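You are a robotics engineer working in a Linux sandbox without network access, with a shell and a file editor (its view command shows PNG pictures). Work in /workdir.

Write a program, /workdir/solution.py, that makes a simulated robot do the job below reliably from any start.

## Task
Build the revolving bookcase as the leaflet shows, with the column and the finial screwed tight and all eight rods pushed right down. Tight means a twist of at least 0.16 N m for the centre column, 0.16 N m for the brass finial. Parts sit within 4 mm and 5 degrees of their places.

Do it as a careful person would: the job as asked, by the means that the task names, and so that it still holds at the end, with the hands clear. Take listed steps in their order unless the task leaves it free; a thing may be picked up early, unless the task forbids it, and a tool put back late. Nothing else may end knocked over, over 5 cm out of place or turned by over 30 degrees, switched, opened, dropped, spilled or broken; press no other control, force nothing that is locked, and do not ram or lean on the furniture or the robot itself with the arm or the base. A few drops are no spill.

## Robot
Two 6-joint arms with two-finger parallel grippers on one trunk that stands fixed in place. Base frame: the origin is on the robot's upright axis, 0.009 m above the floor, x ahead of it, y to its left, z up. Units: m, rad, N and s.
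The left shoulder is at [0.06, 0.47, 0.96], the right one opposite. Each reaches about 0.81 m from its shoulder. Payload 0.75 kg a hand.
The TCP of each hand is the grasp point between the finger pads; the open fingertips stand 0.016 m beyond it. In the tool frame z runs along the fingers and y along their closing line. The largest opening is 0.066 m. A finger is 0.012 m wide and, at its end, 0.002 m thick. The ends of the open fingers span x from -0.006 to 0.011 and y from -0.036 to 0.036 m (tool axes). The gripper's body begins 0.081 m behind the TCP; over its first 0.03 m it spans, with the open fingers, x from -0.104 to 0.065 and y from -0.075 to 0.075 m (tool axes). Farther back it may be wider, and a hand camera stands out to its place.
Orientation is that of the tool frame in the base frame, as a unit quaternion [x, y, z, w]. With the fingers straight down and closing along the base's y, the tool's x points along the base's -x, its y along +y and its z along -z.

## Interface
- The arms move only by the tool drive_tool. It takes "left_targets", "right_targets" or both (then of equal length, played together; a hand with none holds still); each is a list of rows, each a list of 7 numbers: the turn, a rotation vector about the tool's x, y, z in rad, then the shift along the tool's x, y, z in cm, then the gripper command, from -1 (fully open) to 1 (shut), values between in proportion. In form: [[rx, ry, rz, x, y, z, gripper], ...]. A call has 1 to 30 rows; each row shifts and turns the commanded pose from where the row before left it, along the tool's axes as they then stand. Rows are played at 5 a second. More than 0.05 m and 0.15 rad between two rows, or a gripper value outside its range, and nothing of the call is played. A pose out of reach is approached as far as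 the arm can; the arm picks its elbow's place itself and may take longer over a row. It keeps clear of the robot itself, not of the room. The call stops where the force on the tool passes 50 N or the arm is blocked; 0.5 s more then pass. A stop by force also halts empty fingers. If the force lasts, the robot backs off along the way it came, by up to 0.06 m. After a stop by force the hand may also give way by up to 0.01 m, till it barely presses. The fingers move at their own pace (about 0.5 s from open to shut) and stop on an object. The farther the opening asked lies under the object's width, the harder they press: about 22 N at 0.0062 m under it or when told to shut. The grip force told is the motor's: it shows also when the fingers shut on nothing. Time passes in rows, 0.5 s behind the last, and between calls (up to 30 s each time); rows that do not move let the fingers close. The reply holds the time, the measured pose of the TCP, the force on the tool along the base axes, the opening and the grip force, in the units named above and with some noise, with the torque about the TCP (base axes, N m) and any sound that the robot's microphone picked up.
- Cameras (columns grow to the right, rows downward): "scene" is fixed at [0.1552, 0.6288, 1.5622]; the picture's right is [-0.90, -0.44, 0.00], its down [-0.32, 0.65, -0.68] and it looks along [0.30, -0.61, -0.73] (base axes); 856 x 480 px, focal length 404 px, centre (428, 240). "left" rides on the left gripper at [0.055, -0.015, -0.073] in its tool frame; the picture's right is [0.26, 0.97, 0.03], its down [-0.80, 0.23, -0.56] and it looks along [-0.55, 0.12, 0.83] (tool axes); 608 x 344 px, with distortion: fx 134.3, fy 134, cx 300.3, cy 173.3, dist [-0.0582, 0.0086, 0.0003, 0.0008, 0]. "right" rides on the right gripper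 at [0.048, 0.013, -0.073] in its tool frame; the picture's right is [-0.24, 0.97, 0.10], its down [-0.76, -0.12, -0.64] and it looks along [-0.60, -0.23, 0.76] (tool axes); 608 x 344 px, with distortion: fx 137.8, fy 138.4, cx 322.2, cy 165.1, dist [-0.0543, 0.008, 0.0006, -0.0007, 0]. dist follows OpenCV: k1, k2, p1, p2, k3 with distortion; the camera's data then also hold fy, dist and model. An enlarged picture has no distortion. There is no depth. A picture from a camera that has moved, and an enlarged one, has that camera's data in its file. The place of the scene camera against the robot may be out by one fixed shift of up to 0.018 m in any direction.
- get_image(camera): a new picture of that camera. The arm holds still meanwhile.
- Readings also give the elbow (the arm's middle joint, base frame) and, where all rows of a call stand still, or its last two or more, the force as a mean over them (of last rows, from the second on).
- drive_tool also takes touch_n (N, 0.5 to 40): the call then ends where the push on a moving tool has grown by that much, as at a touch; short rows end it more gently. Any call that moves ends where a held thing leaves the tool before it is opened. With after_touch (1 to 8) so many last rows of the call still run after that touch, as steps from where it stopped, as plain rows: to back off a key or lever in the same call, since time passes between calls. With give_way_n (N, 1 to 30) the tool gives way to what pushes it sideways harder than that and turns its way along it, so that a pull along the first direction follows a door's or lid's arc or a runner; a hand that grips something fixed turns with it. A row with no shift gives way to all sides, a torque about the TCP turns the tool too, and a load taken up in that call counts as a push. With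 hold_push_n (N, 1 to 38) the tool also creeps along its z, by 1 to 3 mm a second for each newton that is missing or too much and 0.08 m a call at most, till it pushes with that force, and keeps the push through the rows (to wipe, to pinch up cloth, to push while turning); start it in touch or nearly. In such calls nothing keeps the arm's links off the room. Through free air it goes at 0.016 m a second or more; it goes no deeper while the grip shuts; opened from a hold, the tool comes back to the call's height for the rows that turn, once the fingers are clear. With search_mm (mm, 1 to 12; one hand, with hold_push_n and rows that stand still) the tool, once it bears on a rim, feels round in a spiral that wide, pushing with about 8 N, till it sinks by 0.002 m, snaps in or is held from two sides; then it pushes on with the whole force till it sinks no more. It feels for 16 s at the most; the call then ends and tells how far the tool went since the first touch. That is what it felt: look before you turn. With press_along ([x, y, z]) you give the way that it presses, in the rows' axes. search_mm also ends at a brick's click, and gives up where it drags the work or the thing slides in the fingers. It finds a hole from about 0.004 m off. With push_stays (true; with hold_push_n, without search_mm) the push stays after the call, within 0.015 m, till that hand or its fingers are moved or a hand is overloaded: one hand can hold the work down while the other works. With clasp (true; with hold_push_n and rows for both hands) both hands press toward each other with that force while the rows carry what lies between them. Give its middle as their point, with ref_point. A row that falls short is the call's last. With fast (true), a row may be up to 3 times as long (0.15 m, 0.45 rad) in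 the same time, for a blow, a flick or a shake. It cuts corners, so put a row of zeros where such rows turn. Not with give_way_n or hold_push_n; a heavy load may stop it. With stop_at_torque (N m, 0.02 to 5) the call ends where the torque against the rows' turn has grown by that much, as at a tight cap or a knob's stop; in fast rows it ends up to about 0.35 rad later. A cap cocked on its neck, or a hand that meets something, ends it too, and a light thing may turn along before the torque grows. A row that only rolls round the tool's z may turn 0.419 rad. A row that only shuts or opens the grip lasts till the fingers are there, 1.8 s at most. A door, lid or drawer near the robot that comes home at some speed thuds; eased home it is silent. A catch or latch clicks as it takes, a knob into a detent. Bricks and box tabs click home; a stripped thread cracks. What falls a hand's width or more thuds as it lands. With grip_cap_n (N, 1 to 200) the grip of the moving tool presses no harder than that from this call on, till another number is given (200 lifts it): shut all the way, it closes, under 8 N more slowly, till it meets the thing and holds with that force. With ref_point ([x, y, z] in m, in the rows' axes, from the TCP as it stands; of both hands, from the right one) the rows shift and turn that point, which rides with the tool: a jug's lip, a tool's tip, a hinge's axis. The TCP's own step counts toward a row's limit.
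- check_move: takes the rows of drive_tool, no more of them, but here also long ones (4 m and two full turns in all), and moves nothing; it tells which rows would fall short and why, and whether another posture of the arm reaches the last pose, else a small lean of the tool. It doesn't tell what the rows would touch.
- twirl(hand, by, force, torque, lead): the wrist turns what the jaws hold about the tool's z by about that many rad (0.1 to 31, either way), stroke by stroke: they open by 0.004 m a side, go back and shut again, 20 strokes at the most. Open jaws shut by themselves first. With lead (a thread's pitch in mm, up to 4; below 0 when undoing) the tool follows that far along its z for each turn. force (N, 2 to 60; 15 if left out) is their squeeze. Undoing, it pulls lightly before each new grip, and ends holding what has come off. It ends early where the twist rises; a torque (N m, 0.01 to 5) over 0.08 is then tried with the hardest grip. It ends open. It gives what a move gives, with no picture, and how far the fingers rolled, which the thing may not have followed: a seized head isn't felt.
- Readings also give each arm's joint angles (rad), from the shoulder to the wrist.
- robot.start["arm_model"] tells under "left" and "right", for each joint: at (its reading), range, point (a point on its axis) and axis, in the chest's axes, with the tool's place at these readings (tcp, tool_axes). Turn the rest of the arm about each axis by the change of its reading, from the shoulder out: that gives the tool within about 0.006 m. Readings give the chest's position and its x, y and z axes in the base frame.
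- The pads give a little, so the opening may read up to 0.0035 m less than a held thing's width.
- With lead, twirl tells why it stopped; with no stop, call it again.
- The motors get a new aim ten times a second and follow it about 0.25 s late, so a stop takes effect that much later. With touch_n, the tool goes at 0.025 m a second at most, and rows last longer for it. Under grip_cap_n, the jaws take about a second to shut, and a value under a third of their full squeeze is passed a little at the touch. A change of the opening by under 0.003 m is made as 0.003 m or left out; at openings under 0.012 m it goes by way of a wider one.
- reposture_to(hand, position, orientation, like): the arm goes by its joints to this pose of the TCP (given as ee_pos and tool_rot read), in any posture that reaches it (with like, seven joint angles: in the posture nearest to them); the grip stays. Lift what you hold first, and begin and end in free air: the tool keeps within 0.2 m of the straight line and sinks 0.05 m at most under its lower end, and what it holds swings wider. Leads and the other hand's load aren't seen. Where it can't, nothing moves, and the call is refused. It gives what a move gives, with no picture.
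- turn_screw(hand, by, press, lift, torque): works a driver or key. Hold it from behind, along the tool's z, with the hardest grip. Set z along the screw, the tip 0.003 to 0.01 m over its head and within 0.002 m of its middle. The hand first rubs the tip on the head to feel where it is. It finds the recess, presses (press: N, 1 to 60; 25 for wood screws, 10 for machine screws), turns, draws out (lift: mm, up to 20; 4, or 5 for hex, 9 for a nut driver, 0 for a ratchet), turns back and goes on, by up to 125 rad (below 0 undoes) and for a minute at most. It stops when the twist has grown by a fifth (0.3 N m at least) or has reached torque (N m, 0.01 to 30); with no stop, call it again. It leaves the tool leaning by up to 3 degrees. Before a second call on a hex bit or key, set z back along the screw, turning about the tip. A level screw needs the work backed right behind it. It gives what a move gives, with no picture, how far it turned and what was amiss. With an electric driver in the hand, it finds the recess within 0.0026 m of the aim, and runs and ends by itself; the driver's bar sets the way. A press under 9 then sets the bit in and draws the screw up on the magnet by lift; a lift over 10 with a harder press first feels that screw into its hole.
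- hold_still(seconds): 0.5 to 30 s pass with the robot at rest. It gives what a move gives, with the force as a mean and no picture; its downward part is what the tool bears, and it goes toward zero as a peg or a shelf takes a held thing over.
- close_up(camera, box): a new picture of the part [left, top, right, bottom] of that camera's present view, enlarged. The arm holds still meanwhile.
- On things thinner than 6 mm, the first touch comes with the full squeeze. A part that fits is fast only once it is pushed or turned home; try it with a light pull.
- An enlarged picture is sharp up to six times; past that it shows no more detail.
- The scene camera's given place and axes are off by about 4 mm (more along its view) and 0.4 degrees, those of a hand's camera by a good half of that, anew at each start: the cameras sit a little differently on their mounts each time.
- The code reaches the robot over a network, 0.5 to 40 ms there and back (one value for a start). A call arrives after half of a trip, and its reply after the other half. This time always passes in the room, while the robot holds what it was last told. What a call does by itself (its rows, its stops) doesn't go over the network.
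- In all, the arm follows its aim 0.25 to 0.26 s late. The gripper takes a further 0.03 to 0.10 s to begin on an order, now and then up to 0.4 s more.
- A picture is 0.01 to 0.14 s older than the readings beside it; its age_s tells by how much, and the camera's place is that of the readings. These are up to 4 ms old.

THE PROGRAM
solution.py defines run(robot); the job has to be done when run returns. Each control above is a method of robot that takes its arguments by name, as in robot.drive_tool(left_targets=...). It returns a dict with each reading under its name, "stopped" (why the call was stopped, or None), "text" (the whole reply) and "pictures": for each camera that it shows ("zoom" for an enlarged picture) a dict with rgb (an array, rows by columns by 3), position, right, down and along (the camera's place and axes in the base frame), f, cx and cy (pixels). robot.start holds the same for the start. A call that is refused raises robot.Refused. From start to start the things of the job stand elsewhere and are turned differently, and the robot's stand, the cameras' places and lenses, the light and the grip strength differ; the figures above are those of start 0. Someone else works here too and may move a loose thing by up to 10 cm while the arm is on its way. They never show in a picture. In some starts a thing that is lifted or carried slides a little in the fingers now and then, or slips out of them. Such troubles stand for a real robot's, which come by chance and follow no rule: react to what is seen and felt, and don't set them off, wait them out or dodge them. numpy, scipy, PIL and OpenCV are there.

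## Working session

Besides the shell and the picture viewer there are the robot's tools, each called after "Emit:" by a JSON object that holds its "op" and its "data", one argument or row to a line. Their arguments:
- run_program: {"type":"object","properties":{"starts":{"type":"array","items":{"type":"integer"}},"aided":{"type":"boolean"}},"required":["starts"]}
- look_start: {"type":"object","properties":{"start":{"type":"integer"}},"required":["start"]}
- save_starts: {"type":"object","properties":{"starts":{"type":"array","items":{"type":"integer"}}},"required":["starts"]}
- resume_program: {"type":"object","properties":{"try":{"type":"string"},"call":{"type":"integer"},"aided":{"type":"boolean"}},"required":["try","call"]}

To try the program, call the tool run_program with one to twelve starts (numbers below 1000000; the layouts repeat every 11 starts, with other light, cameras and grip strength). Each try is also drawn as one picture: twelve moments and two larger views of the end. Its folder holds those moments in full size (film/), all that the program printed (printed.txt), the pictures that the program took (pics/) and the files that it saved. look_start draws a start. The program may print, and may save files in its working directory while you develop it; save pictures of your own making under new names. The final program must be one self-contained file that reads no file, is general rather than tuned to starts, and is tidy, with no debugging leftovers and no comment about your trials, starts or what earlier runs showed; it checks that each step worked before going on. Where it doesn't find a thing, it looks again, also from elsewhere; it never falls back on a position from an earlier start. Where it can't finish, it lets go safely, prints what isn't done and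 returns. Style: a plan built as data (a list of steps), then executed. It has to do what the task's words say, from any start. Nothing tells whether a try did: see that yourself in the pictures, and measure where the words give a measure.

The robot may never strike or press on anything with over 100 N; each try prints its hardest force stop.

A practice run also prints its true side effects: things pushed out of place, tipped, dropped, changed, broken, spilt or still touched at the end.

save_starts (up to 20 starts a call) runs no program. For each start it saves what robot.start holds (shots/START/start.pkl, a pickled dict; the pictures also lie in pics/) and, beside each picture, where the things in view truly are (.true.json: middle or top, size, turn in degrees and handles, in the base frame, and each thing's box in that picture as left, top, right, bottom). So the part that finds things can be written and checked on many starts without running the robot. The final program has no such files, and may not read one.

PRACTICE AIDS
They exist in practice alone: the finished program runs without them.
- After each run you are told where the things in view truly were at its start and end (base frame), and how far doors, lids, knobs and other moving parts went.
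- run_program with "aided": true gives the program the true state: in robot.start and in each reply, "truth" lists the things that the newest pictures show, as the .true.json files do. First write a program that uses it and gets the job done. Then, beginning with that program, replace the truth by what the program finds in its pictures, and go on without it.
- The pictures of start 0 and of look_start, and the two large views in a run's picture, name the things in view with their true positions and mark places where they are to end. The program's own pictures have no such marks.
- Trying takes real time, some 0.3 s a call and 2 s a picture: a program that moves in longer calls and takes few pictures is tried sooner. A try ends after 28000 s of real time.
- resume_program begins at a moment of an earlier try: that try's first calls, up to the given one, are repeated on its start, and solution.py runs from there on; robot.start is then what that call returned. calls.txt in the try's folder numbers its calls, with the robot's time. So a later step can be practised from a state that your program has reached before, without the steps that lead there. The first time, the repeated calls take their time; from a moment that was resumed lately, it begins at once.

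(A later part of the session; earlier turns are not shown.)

View /workdir/v/b.png

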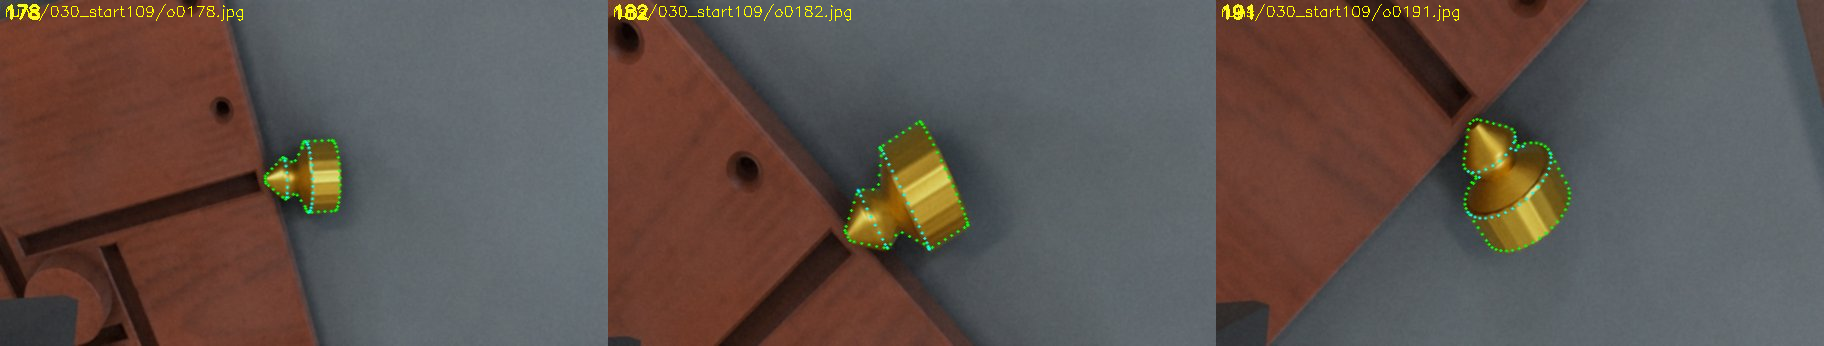

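View /workdir/v/a.png

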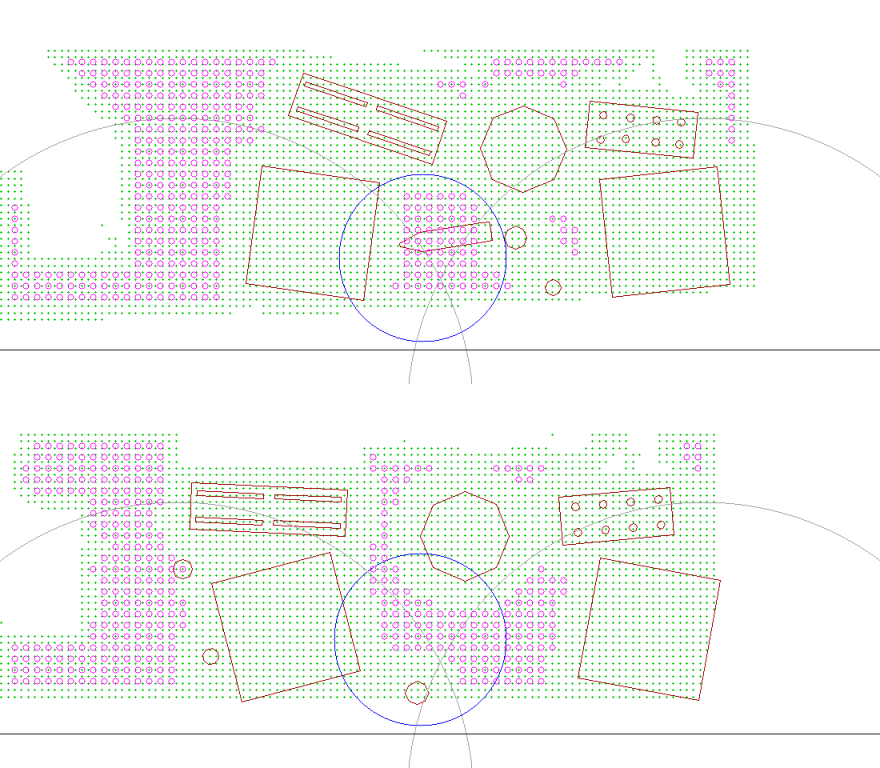

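```bash
cd /workdir && cp -r src bak/src_030 && wc -l src/*.py && cat build.py && cat xe.py
```

```text
   105 src/a_geom.py
   238 src/b_shapes.py
   196 src/b_tree.py
   274 src/c_vision.py
    78 src/d_kin.py
   216 src/e_arm.py
   188 src/f_scene.py
   160 src/g_plan.py
   498 src/h_hands.py
   450 src/i_job.py
  2403 total
"""build.py [final] [last=N] [ck=path] [loose=N setbacks allowed] [first=step] [x=extra.py]"""
import sys,glob,base64,zlib
a=dict((x.split('=')+[1])[:2] for x in sys.argv[1:])
s=''.join(open(f).read() for f in sorted(glob.glob('/workdir/src/*.py')))
if 'final' not in a:
    s+=open('/workdir/z_dev.py').read()
    s+='\nLAST=%s\nSTRICT=%s\nRESUME=%r\n'%(a.get('last',99),'%s\nFIRST=%s'%(a.get('loose',0),a.get('first',0)),base64.b64encode(zlib.compress(open(a['ck'],'rb').read())) if 'ck' in a else None)
    if 'x' in a: s+=open(a['x']).read()
compile(s,'solution.py','exec')
open('/workdir/solution.py','w').write(s)

# ---- test of the recovery: the program itself opens its fingers on the way
DROPS = {'ring': [1, .6], 'shelf': [1, .9], 'column': [1, .5], 'finial': [1, .9]}
_follow = Arm.follow
def _f(s, path, trust=.6, stride=6 * MM):
    if not hasattr(D, 'rng'): D.rng = np.random.default_rng(int(abs(s.joints[0]) * 1e6))
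    d = s.load and stride > 30 * MM and DROPS.get(s.load.kind)
    if d and d[0] and D.rng.random() < d[1]:
        d[0] -= 1
        k = int(D.rng.uniform(*(d[2:] or (0.1, 0.95))) * len(path)) + 1
        _follow(s, path[:k], trust, stride)
        log('DROP', s.load.kind, mm(s.load.place))
        with contextlib.suppress(Setback): s.jaws(min(s.width + 14 * MM, WIDEST))
        s.jaws(0)
        raise Setback('test drop')
    return _follow(s, path, trust, stride)
Arm.follow = _f
def rod_test(job):
    sc = job.scene
    rod = job.next_of('rod')
    if job.host_of(rod) is sc.table:
        return job.stow(rod, sc.the('stand'), ANY_TURN)
    if DROPS['rod'][0]:
        goals = pose([0.235, -0.01, sc.height + 0.225]) @ ANY_TURN
        move = job.fetch(rod, goals, 0.03)
        job.pilot.travel(move.arm, tool_for(rod, goals[move.choice]))
def carry_test(job, kind, z):
    sc = job.scene; p = sc.the(kind)
    if DROPS[kind][0]:
        D.home = p.frame
        goals = pose(job.site + z * EZ) @ ANY_TURN
        move = job.fetch(p, goals, 0.02)
        job.pilot.travel(move.arm, tool_for(p, goals[move.choice]))
    goals = D.home @ (QUARTERS if kind == 'top' else ANY_TURN)
    move = job.fetch(p, goals, 0.05)
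    job.hands.set_down(move, goals[move.choice])
def extra(job):
    for kind, step in [('rod', Step('rod test', rod_test))] * 2 + [('top', Step('top test', carry_test, ('top', 0.2))), ('column', Step('column test', carry_test, ('column', 0.11)))]:
        if job.hands.lost is not None or any(p.kind == 'rod' and p.parent is job.scene.table for p in job.scene.parts):
            job.hands.lost = None
            if job.wanted.kind == 'rod': job.scene.parts.remove(job.wanted)
        DROPS.clear(); DROPS[kind] = [1, 1, 0.3, 0.9]; D.setbacks = 0
        try: log('RESULT', kind, job.attempt(traced(90, step)))
        except Abort as e: log('RESULT', kind, e)
def _tr(i, step, t=traced):
    s = t(i, step)
    def act(job, *a):
        r = s.action(job, *a); D.setbacks = 0; return r
    return s._replace(action=act)
traced = _tr
```

```bash
cd /workdir && cat src/h_hands.py | head -520
```

```text
# ---------------------------------------------------------------- taking, carrying and setting down

Handle = namedtuple("Handle", "spots pad width opening leans cants", defaults=[(0,)])
Move = namedtuple("Move", "cost arm handle hold choice")

STANDING = {
    "foot": Handle([(0, 0, 48)], (2, 6), 12, 44, range(0, 61, 10)),
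    "ring": Handle([(0, 0, 6)], (3, 13), 42, 64, range(-10, 31, 10)),
    "shelf": Handle([(0, 0, 25)], (3, 13), 38, 64, range(-10, 51, 10)),
    "column": Handle([(0, 0, 114)], (1, 13), 35.4, 62, range(-10, 51, 10)),
    "partition": Handle([(x, 0, 134) for x in (-44, -22, 0, 22, 44)], (3, 13), 8, 32, range(-70, 71, 10), range(-25, 26, 5)),
    "top": Handle([(0, 0, 17)], (3, 13), 37.4, 64, range(-10, 41, 10)),
    "rod": Handle([(0, 0, 180)], (3, 13), 14, 34, range(-30, 61, 10)),
    "finial": Handle([(0, 0, 7)], (1, 13), 29.6, 54, range(-10, 31, 10)),
}
ACROSS = [side * lean for side in (1, -1) for lean in (45, 50, 60, 75, 90)]
LYING = {
    "ring": Handle([(0, 0, 8)], (3, 11), 42, 64, ACROSS),
    "column": Handle([(0, 0, 74)], (3, 8), 29.7, 58, ACROSS),
    "rod": Handle([(0, 0, 179)], (3, 12.5), 14, 30, ACROSS),
    "finial": Handle([(0, 0, 9)], (3, 11), 29.6, 54, ACROSS),
}
OUTER_END = Handle([(x, 0, z) for x in (-54, 54) for z in (60, 85)], (3, 13), 8, 30, [*range(-90, -49, 10), *range(50, 91, 10)])
IN_GRIP = spread([1, 0.3, 1], [1.2, 2, 1])
SLIPPED = spread([2, 0.3, 3], [2, 6, 3])
SEATED = spread([0.3, 0.3, 0.7], [0.4, 0.4, 2])
LOOSE = {
    ("shelf", "foot"): spread(0.3, [0.3, 0.3, 6]),
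    ("top", "column"): spread(0.3, [0.2, 0.2, 6]),
    ("partition", "shelf"): spread([0.5, 0.5, 2], [3, 0.4, 0.2]),
    ("rod", "shelf"): spread([1, 1, 4], [1.5, 1.5, 0]),
}
STROKE, PITCH, TIGHT = 2.3, 1.4 * MM, 0.18


def lies(part, frame):
    return part.kind in LYING and tilt(frame) > 1


def holds_on(part, frame, liking=None, handle=None):
    """The handle of a part that rests at a frame, the tool poses on it in the part's frame, and what each costs."""
    lying = lies(part, frame)
    handle = handle or (LYING if lying else STANDING)[part.kind]
    spins = [bearing(-frame[2, :3])] if lying else [0, np.pi] if part.kind == "partition" else SPINS
    spot, spin, lean, cant = (grid.ravel() for grid in np.meshgrid(
        range(len(handle.spots)), spins, np.array(handle.leans) * DEG, np.array(handle.cants) * DEG))
    axes = rotations(2, spin + np.pi * (lying & (lean < 0))) @ rotations(1, -lean) @ rotations(0, cant) @ POINTING_DOWN
    spots = np.array(handle.spots)[spot] * part.size * MM
    cost = 0.8 * lean ** 2 + 30 * cant ** 2 + 10 * (axes[:, :, 1] @ frame[2, :3]) ** 2 + 600 * spots[:, 0] ** 2
    return handle, pose(spots - axes @ pad(handle), axes), cost + (liking(axes) if liking else 0)


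def squeezed(holds, handle):
    """The holds once the part is free, and the fingers have pressed it nearly square with them."""
    cant = np.arcsin(holds[..., 1, 2] * holds[..., 1, 1].round()) * (len(handle.cants) > 1)
    return holds @ pose(pad(handle), rotations(0, cant - np.clip(cant, -5 * DEG, 5 * DEG))) @ pose(-pad(handle))


def plumb(axes):
    """Allows only holds along the part's axis."""
    return np.where(axes[:, 2, 2] < -0.999, 0, np.inf)


def pad(handle):
    return MM * np.array([handle.pad[0], 0, handle.pad[1]])


def tool_for(part, frame, shift=np.zeros(3)):
    """The tool pose that has the held part at a frame."""
    return shifted(frame, shift) @ inverse(part.offset)


def in_holder(part):
    return getattr(part.parent, "kind", None) in HOLDERS


def headroom(part, handle):
    """How far over its hold the hand is clear of a part, or the part clear of its holder."""
    return max(50 * MM, part.corners()[:, 2].max() - part.at(handle.spots[0])[2] + 20 * MM)


class Hands:
    """Picks parts up, carries them and lowers them into place."""

    def __init__(self, scene):
        self.scene, self.belief, self.pilot = scene, scene.belief, Pilot(scene)
        self.focus, self.posts, self.origin, self.lost = None, {}, None, None

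    def effort(self, arm, tools, rise):
        return 0.5 * sum(awkwardness(arm.linkage.solve(shifted(tools, height * EZ))) for height in (0, rise))

    def crowded(self, arm, tools, cost, rise, part, handle):
        """The costs of the cheapest tool poses, raised where the hand has little room; infinite for the rest."""
        order = np.argsort(cost)[:min(500, np.isfinite(cost).sum())]
        out = np.full(len(cost), np.inf)
        if len(order):
            room = np.min([self.pilot.elbow_room(arm, arm.linkage.solve(shifted(tools[order], height * EZ)), handle.opening * MM, part)
                           for height in (2 * MM, rise / 2, rise)], axis=0)
            out[order] = np.where(room > 7 * MM, cost[order] + ramp(room, 25 * MM, 7 * MM) ** 2, np.inf)
        return out

    def grips(self, arm, part, liking=None):
        """The handle of a part, the holds on it that an arm can take, and what each costs."""
        handle, holds, cost = holds_on(part, part.frame, liking)
        picks, lift = part.frame @ holds, headroom(part, handle)
        cost = self.crowded(arm, picks, cost + self.effort(arm, picks, lift), lift, part, handle)
        return handle, holds[np.isfinite(cost)], cost[np.isfinite(cost)]

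    def plan(self, part, goals, rise, liking=None, extra=0.0, manner=None):
        """The best way to carry a part to one of the goal frames, or None.

        Costs come from the liking for each hold, the extra for each goal and the manner of each last tool pose."""
        moves = []
        for arm in self.scene.arms:
            handle, holds, cost = self.grips(arm, part, liking)
            if len(holds) and len(goals):
                places = (goals[:, None] @ squeezed(holds, handle)).reshape(-1, 4, 4)
                total = np.add.outer(np.broadcast_to(extra, len(goals)), cost).ravel() + self.effort(arm, places, rise)
                total = self.crowded(arm, places, total + (manner(arm, places) if manner else 0), rise, part, handle)
                choice, hold = divmod(int(total.argmin()), len(holds))
                moves.append(Move(total.min(), arm, handle, holds[hold], choice))
        return min((move for move in moves if np.isfinite(move.cost)), key=lambda move: move.cost, default=None)

    def onward(self, part, stops, goals, rise, liking):
        """For each frame where the part might be stood on its way, the least cost of going on from there."""
        if not (len(stops) and len(goals)):
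            return np.full(len(stops), np.inf)
        _, holds, cost = holds_on(part, stops[0], liking)
        return np.min([(self.effort(arm, stops[:, None] @ holds, 80 * MM) + cost
                        + self.effort(arm, goals[:, None] @ holds, rise).min(0)).min(1) for arm in self.scene.arms], axis=0)

    def employ(self, arm):
        """Gives the table to one arm, while the other watches the focus; with none, both park."""
        focus = arm and self.focus
        for other in self.scene.arms:
            if other is not arm and self.posts.get(other.name, other) is not focus:
                self.posts.pop(other.name, None)
                if focus is None:
                    self.pilot.park(other)
                else:
                    self.pilot.watch(other, *focus)
                self.posts[other.name] = focus
        self.posts.pop(arm and arm.name, None)

    def leeway(self, part):
        """What may have moved when a part is not where it was."""
        for arm in self.scene.arms:
            if part is arm.load:
                return part, SLIPPED, arm.tool.frame @ pose(14 * MM * EZ)
        if in_holder(part):
            return part.parent, 0.25 * SLID, part.parent.frame
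        while part.parent is not self.scene.table:
            if (part.kind, part.parent.kind) in LOOSE:
                return part, LOOSE[part.kind, part.parent.kind], part.frame
            part = part.parent
        return part, SLID, pose(part.ball()[0])

    def confirm(self, part, *cameras):
        """Updates a part from the first camera that shows it, beginning with the given ones."""
        for camera in dict.fromkeys((*cameras, self.scene.camera, *(arm.camera for arm in self.scene.arms))):
            if (self.scene.look(camera, part, self.leeway(part)) or 0) >= TRUSTED:
                return
        raise Setback(f"the {part.kind} is not where it was")

    def outlooks(self, part):
        """Cameras to look at a part with: as they stand, and then those of hands that are brought up to it."""
        arms = sorted(self.scene.arms, key=lambda arm: away(part.place, arm.shoulder))
        yield from (arms[0].camera, self.scene.camera, arms[1].camera)
        for arm in arms * 2:
            with contextlib.suppress(Setback):
                self.employ(arm)
                self.pilot.inspect(arm, part, *[(0.22, 0.4), (0.4, 1.45)] * (part.kind == "partition"))
                yield arm.camera

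    def examine(self, part):
        """Confirms a part, if need be by going to look at it."""
        if not any((self.scene.look(camera, part, self.leeway(part)) or 0) >= TRUSTED for camera in self.outlooks(part)):
            raise Setback(f"the {part.kind} is not where it was")

    def gauge(self, part):
        """Measures afresh how a loose part sits, from as many places as it takes."""
        self.belief.loosen(*self.leeway(part))
        for camera in self.outlooks(part):
            self.scene.look(camera, part, self.leeway(part))
            if self.belief.doubt(part, part.parent, part.at(STANDING[part.kind].spots).mean(0))[:3].max() < 1.5 * MM:
                return
        raise Setback(f"the pictures do not show how the {part.kind} sits")

    def seize(self, part, move):
        """Comes down on a part with a look at each stage, and shuts the fingers on it."""
        arm, handle = move.arm, move.handle
        self.employ(arm)
        arm.opening, lift = handle.opening * MM, headroom(part, handle)
        self.pilot.travel(arm, shifted(part.frame @ move.hold, lift * EZ))
        for height, tolerance in ((0.7 * lift, 4 * MM), (4 * MM, 2.5 * MM)):
            self.confirm(part, arm.camera)
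            arm.settle(shifted(part.frame @ move.hold, height * EZ), tolerance)
        self.confirm(part, arm.camera)
        self.pinch(part, arm, handle, apply(part.frame @ move.hold, pad(handle)))

    def pinch(self, part, arm, handle, spot):
        arm.trim(Node(pose(pad(handle)), arm.tool), spot, tolerance=0.7 * MM)
        arm.jaws(0)
        if not -5 * MM < arm.width - handle.width * part.size * MM < 3 * MM:
            arm.jaws(handle.opening * MM)
            raise Setback(f"the fingers missed the {part.kind}")

    def take(self, part, move):
        arm, lift = move.arm, headroom(part, move.handle)
        self.seize(part, move)
        spot = apply(part.frame @ move.hold, pad(move.handle))
        across = arm.tool.frame[:3, 1]
        centred = shifted(part.frame, across * (across @ (arm.tool.place - spot)))
        self.origin = Node(part.offset, part.parent), move
        self.scene.put(part, arm.tool, centred, IN_GRIP, arm.tool.frame @ pose(pad(move.handle)))
        arm.load = part
        arm.settle(self.pilot.above(arm, lift), 4 * MM)
        righting = inverse(squeezed(move.hold, move.handle)) @ move.hold
        part.offset = righting @ part.offset
        self.belief.loosen(part, np.r_[np.zeros(3), 0.4 * turn_of(righting[:3, :3])], arm.tool.frame @ pose(pad(move.handle)))
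        self.sight(arm)

    def drag(self, part, move, shift):
        """Slides a seized part over the table, leading it by as much as it takes."""
        arm, lead, done = move.arm, np.zeros(3), np.zeros(3)
        start, origin = arm.tool.frame, part.frame
        for _ in range(20):
            stage = done + unit(shift - done) * min(norm(shift - done), 25 * MM)
            goal = arm.linkage.solve(shifted(start, stage + lead + 1 * MM * EZ))
            if norm(shift - done) < 3 * MM or norm(lead) > 45 * MM or not np.isfinite(goal).all():
                break
            arm.send([goal + np.sign(goal - arm.joints) * PLAY] * 2, 4 * MM)
            done = arm.tool.place - start[:3, 3]
            lead += (stage - done) * [0.6, 0.6, 0.3]
            done = level(done)
            self.scene.rest(part, shifted(origin, done), spread([5, 5, 0.1], 0))
        self.let_go(arm, move.handle, 70 * MM)
        self.confirm(part, arm.camera)

    def let_go(self, arm, handle, rise):
        arm.load = None
        arm.ease()
        arm.jaws(handle.opening * MM)
        arm.glide(self.pilot.above(arm, rise))

    def sight(self, arm, host=None):
        """Updates the part in the hand, and the part that is to take it, from every camera that looks their way."""
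        scene, part, leeway = self.scene, arm.load, self.leeway(arm.load)
        self.belief.loosen(part, 0.1 * SLIPPED, leeway[2])
        cameras = [arm.camera, scene.camera] + [scene.other(arm).camera] * bool(self.focus)
        if host and max(scene.look(camera, host, self.leeway(host)) or 0 for camera in cameras) < TRUSTED:
            self.review(arm)
        for slip in (SLIPPED, 2.5 * SLIPPED):
            shares = {scene.look(camera, part, (part, slip, leeway[2])) for camera in cameras} - {None}
            if not shares or max(shares) >= TRUSTED:
                return
        raise Setback(f"the {part.kind} is not as it was in the fingers")

    def bring(self, arm, goal, depth, aside=np.zeros(3)):
        """Carries the part in the hand to where it begins to enter the goal node, the given depth over it."""
        self.pilot.travel(arm, tool_for(arm.load, goal.frame, aside + (depth + 22 * MM) * EZ))
        self.sight(arm, goal.parent)
        arm.settle(tool_for(arm.load, goal.frame, aside + (depth + 14 * MM) * EZ), 3 * MM, arm.load)

    def shortfall(self, arm, goal):
        """Eases off after a descent, and tells how far over its goal the part in the hand came to a stop."""
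        lowest = arm.joints
        arm.ease()
        self.sight(arm)
        return (arm.linkage.forward(lowest) @ arm.load.offset)[2, 3] - goal.place[2]

    def lower(self, arm, goal, depth, slack=2.5 * MM):
        """Feeds the part in the hand down to the goal node. Where it catches, it is lifted a little and aimed anew."""
        part, height = arm.load, depth
        for attempt in range(12):
            nudge = 0.5 * MM * np.sqrt(max(attempt - 1, 0)) * heading(2.4 * attempt)
            arm.settle(tool_for(part, goal.frame, nudge + (height + 6 * MM) * EZ), 2 * MM, part)
            self.sight(arm, goal.parent)
            arm.trim(part, goal.place + nudge + height * EZ, 6 * MM)
            if min(height, depth) < 11 * MM:
                arm.sink(tool_for(part, goal.frame, -2 * MM * EZ), 5.0, swinging=True)
            elif arm.sink(tool_for(part, goal.frame, (height - 2.5 * MM) * EZ), 6.0, swinging=True):
                arm.sink(tool_for(part, goal.frame, nudge - 2 * MM * EZ))
            height = self.shortfall(arm, goal)
            if height < slack:
                return
        raise Setback(f"the {part.kind} does not go down")

    def plunge(self, arm, goal, depth):
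        """Runs a rod that is through the top board down into the shelf. The board holds its neck, so the wrist aims its tip."""
        rod = arm.load
        for attempt in range(14):
            mouth = arm.linkage.solve(tool_for(rod, goal.frame, depth * EZ))
            arm.settle(arm.linkage.forward(mouth + SHOULDER * 5 * MM / arm.levers[2, 1]), 1.5 * MM, rod)
            self.sight(arm, goal.parent)
            way = arm.linkage.jacobian(arm.joints, rod.place)[:3, 1]
            if away(rod.place + way * (goal.place[2] + depth - rod.place[2]) / way[2], goal.place) < (2 + 0.1 * attempt) * MM:
                arm.sink(tool_for(rod, goal.frame, -2 * MM * EZ), 5.0, swinging=True)
                if self.shortfall(arm, goal) < 4 * MM:
                    return
        raise Setback("the rod does not find its hole in the shelf")

    def release(self, move, goal, rise):
        """Lets go of a part that has been lowered to its goal, once the hand no longer holds it askew."""
        arm, part = move.arm, move.arm.load
        self.square(arm, move.handle, tool_for(part, goal.frame))
        self.scene.put(part, goal.parent, goal.frame, SEATED)
        self.let_go(arm, move.handle, rise)
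        self.review(arm)

    def seat(self, move, goal, depth, slack=2.5 * MM):
        self.bring(move.arm, goal, depth)
        self.lower(move.arm, goal, depth, slack)
        self.release(move, goal, depth + 15 * MM)

    def square(self, arm, handle, tool):
        """Shifts the pads, at their present height, to where the given tool pose has them."""
        pads = Node(pose(pad(handle)), arm.tool)
        arm.trim(pads, pads.place + level(apply(tool, pad(handle)) - pads.place), tolerance=0.7 * MM)

    def regoal(self, arm, goals, rise, liking):
        """The move that takes the part in the hand, as it is now held, to the nearest goal within reach; else None."""
        move, tools = self.origin[1], tool_for(arm.load, goals)
        cost = self.effort(arm, tools, rise) + 5 * np.linalg.norm(tools - arm.tool.frame, axis=(1, 2))
        cost += liking(move.hold[None, :3, :3]) if liking else 0
        return move._replace(choice=cost.argmin()) if np.isfinite(cost).any() else None

    def put_back(self):
        """Returns the part in the hand to where it was taken from."""
        home, move = self.origin
        if home.parent is self.scene.table:
            self.set_down(move, home.frame)
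        else:
            self.seat(move, home, 32 * MM, 10 * MM)

    def put_down(self):
        """Lowers the part in the hand onto whatever is below it, and lets go."""
        move = self.origin[1]
        move.arm.sink(shifted(move.arm.tool.frame, (self.scene.height - move.arm.tool.place[2]) * EZ), 5.0)
        self.let_go(move.arm, move.handle, 50 * MM)

    def disengage(self, arm):
        """After a setback: draws the hand up, and opens it unless it still carries a part."""
        part = arm.load
        arm.ease()
        if part and arm.width < max(self.origin[1].handle.width - 12, 2.5) * MM:
            home, arm.load, self.lost = self.origin[0], None, part.place
            self.scene.put(part, home.parent, home.frame, spread([2, 2, 0.5], [1, 1, 2]))
        if not arm.load:
            arm.jaws(max(arm.opening, min(arm.width + 22 * MM, WIDEST)))
        arm.glide(self.pilot.above(arm, 15 * MM if arm.load else 50 * MM))

    def review(self, arm):
        """Looks how far the bookcase slid, and its boards turned, under the hand."""
        scene = self.scene
        self.belief.loosen(scene.the("foot"), 0.1 * SLID)
        for part in self.boards or [scene.the("foot")]:
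            self.belief.loosen(part, spread(0, [0, 0, 1.5]))
            views = [scene.view(camera, part.corners(), 30 * MM) for camera in (scene.camera, scene.other(arm).camera)]
            if max(scene.observe(view, part, self.leeway(part)) or 0 for view in views) < TRUSTED:
                self.reacquire(part, views)

    def reacquire(self, board, views):
        """Finds a board of the bookcase that has turned or slid a long way."""
        start, slid = board.offset, self.leeway(self.scene.the("foot"))
        self.belief.loosen(board, spread(0, [0, 0, 5]))
        for angle in sorted(np.arange(-40, 41, 10) * DEG, key=abs):
            board.offset = start @ upright(np.zeros(3), angle)
            if any((self.scene.observe(view, board, slid) or 0) >= TRUSTED for view in views):
                return
        board.offset = start

    def wind(self, arm, force=0.0):
        """Turns the gripped part clockwise, as far as the wrist goes; tells whether it got tight on the way."""
        stiff = False
        while arm.joints[5] < STROKE - 0.1:
            arm.press(force, min(0.4 if stiff else 0.77, STROKE - arm.joints[5]))
            if stiff and arm.torque[2] > TIGHT:
                return True
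            stiff = arm.torque[2] > TIGHT
        return False

    def start_thread(self, arm, goal):
        """Sets the part in the hand on its thread and gives it a first turn, until it withstands a light pull."""
        part = arm.load
        goal.offset = goal.offset @ upright(np.zeros(3), arm.linkage.solve(tool_for(part, goal.frame))[5] + STROKE)
        for _ in range(4):
            self.bring(arm, goal, 5 * MM)
            self.lower(arm, goal, 5 * MM, 2 * MM)
            self.wind(arm, 5.0)
            height = arm.tool.place[2]
            arm.press(-6.0)
            if arm.tool.place[2] < height + 3 * MM:
                return
            arm.glide(self.pilot.above(arm, 15 * MM))
        raise Setback(f"the {part.kind} does not catch the thread")

    def tighten(self, part, move):
        """Screws a part down, stroke by stroke, with the open fingers already around it."""
        arm, handle = move.arm, move.handle
        for _ in range(11):
            arm.follow(np.linspace(arm.joints, np.r_[arm.joints[:5], -STROKE], 4)[1:])
            self.belief.loosen(part, spread([0, 0, 0.5], 0))
            self.review(arm)
            self.confirm(part, self.scene.other(arm).camera, arm.camera)
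            spot, axes = part.at(handle.spots[0]), swing(arm.tool.axis, -EZ) @ arm.tool.frame[:3, :3]
            arm.settle(pose(spot - axes @ pad(handle) + 2 * MM * EZ, axes), 2.5 * MM)
            self.pinch(part, arm, handle, spot)
            tight = self.wind(arm)
            part.offset = shifted(part.offset, -PITCH * (arm.joints[5] + STROKE) / (2 * np.pi) * EZ)
            self.let_go(arm, handle, headroom(part, handle) if tight else 5 * MM)
            if tight:
                return
        raise Setback(f"the {part.kind} does not get tight")

    def revolve(self, parts, angle):
        """Turns the bookcase on its foot by one of the given parts."""
        hub, stages = pose(self.scene.the("foot").place), 1 + int(abs(angle) / (31 * DEG))
        arc = hub @ pose(axes=rotations(2, np.linspace(0, angle, 15 * stages + 1))) @ inverse(hub)
        choices = []
        for part, arm in itertools.product(parts, self.scene.arms):
            outward = unit(level(part.place - hub[:3, 3])) @ part.frame[:3, :3]
            handle, holds, cost = self.grips(arm, part, lambda axes: 3 * (axes[:, :, 1] @ outward) ** 2 + 300 * axes[:, 2, 1] ** 2)
            cost = cost + self.effort(arm, arc[::5, None] @ part.frame @ holds, 50 * MM).max(0)
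            choices += [(Move(cost[k], arm, handle, holds[k], 0), part) for k in np.flatnonzero(np.isfinite(cost))]
        if not choices:
            raise Setback("nothing by which to turn the bookcase is within reach")
        move, part = min(choices, key=lambda choice: choice[0].cost)
        self.seize(part, move)
        for stage in np.split(move.arm.linkage.solve(arc[1:] @ move.arm.tool.frame), stages):
            move.arm.follow(stage, 0.3)
            self.spin(angle / stages)
        self.review(move.arm)
        self.square(move.arm, move.handle, part.frame @ move.hold)
        self.let_go(move.arm, move.handle, 40 * MM)
        self.review(move.arm)

    def flank(self, part):
        """The best way to come at a partition's outer end from the side."""
        handle, holds, liking = holds_on(part, part.frame, handle=OUTER_END)
        moves = []
        for arm in self.scene.arms:
            cost = liking
            for tools in part.frame @ holds @ pose(np.outer([0, -60 * MM], EZ))[:, None]:
                cost = self.crowded(arm, tools, cost + self.effort(arm, tools, 0), 0, part, handle)
            moves.append(Move(cost.min(), arm, handle, holds[cost.argmin()], 0))
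        return min(moves, key=lambda move: move.cost)

    def right(self, part):
        """Stands a leaning partition up, by shutting the fingers where its outer end belongs."""
        cost, arm, handle, hold, _ = self.flank(part)
        if not np.isfinite(cost):
            raise Setback("the leaning partition is out of reach")
        self.employ(arm)
        arm.opening = handle.opening * MM
        self.pilot.travel(arm, part.frame @ hold @ pose(-60 * MM * EZ))
        self.confirm(part.parent, arm.camera)
        for back in (22 * MM, 0):
            arm.settle(part.frame @ hold @ pose(-back * EZ), 1.5 * MM)
        self.pinch(part, arm, handle, apply(part.frame @ hold, pad(handle)))
        self.let_go(arm, handle, 60 * MM)
        self.review(arm)

    @property
    def boards(self):
        """The boards that are on the bookcase's axis."""
        return [board for board in map(self.scene.the, ("shelf", "top")) if board.parent in self.scene.parts]

    def spin(self, angle):
        for board in self.boards:
            board.offset = board.offset @ upright(np.zeros(3), angle)

    def present(self, levers, angles, planner):
        """Revolves the bookcase, by one of the levers, to the angle at which the planner finds the best move."""
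        def cost_after(angle):
            self.spin(angle)
            move = planner()
            self.spin(-angle)
            return min(move.cost if move else 99, 99) + 0.3 * abs(angle) + 0.15 * bool(angle)

        best = min(angles, key=cost_after)
        count = int(np.ceil(abs(best) / (91 * DEG)))
        for _ in range(count):
            self.revolve(levers, best / count)

    def set_down(self, move, goal):
        """Stands the part in the hand on the table, and lets go once the table bears it."""
        arm, part = move.arm, move.arm.load
        self.pilot.travel(arm, tool_for(part, goal, 35 * MM * EZ))
        self.sight(arm)
        arm.settle(tool_for(part, goal, 8 * MM * EZ), 3 * MM, part)
        if arm.sink(tool_for(part, goal, -6 * MM * EZ), 5.0):
            raise Setback(f"nothing bears the {part.kind} here")
        self.scene.rest(part, pose(part.place, goal[:3, :3]), spread([2, 2, 0.1], [0, 0, 2]))
        self.let_go(arm, move.handle, headroom(part, move.handle))
        self.confirm(part, arm.camera)
```

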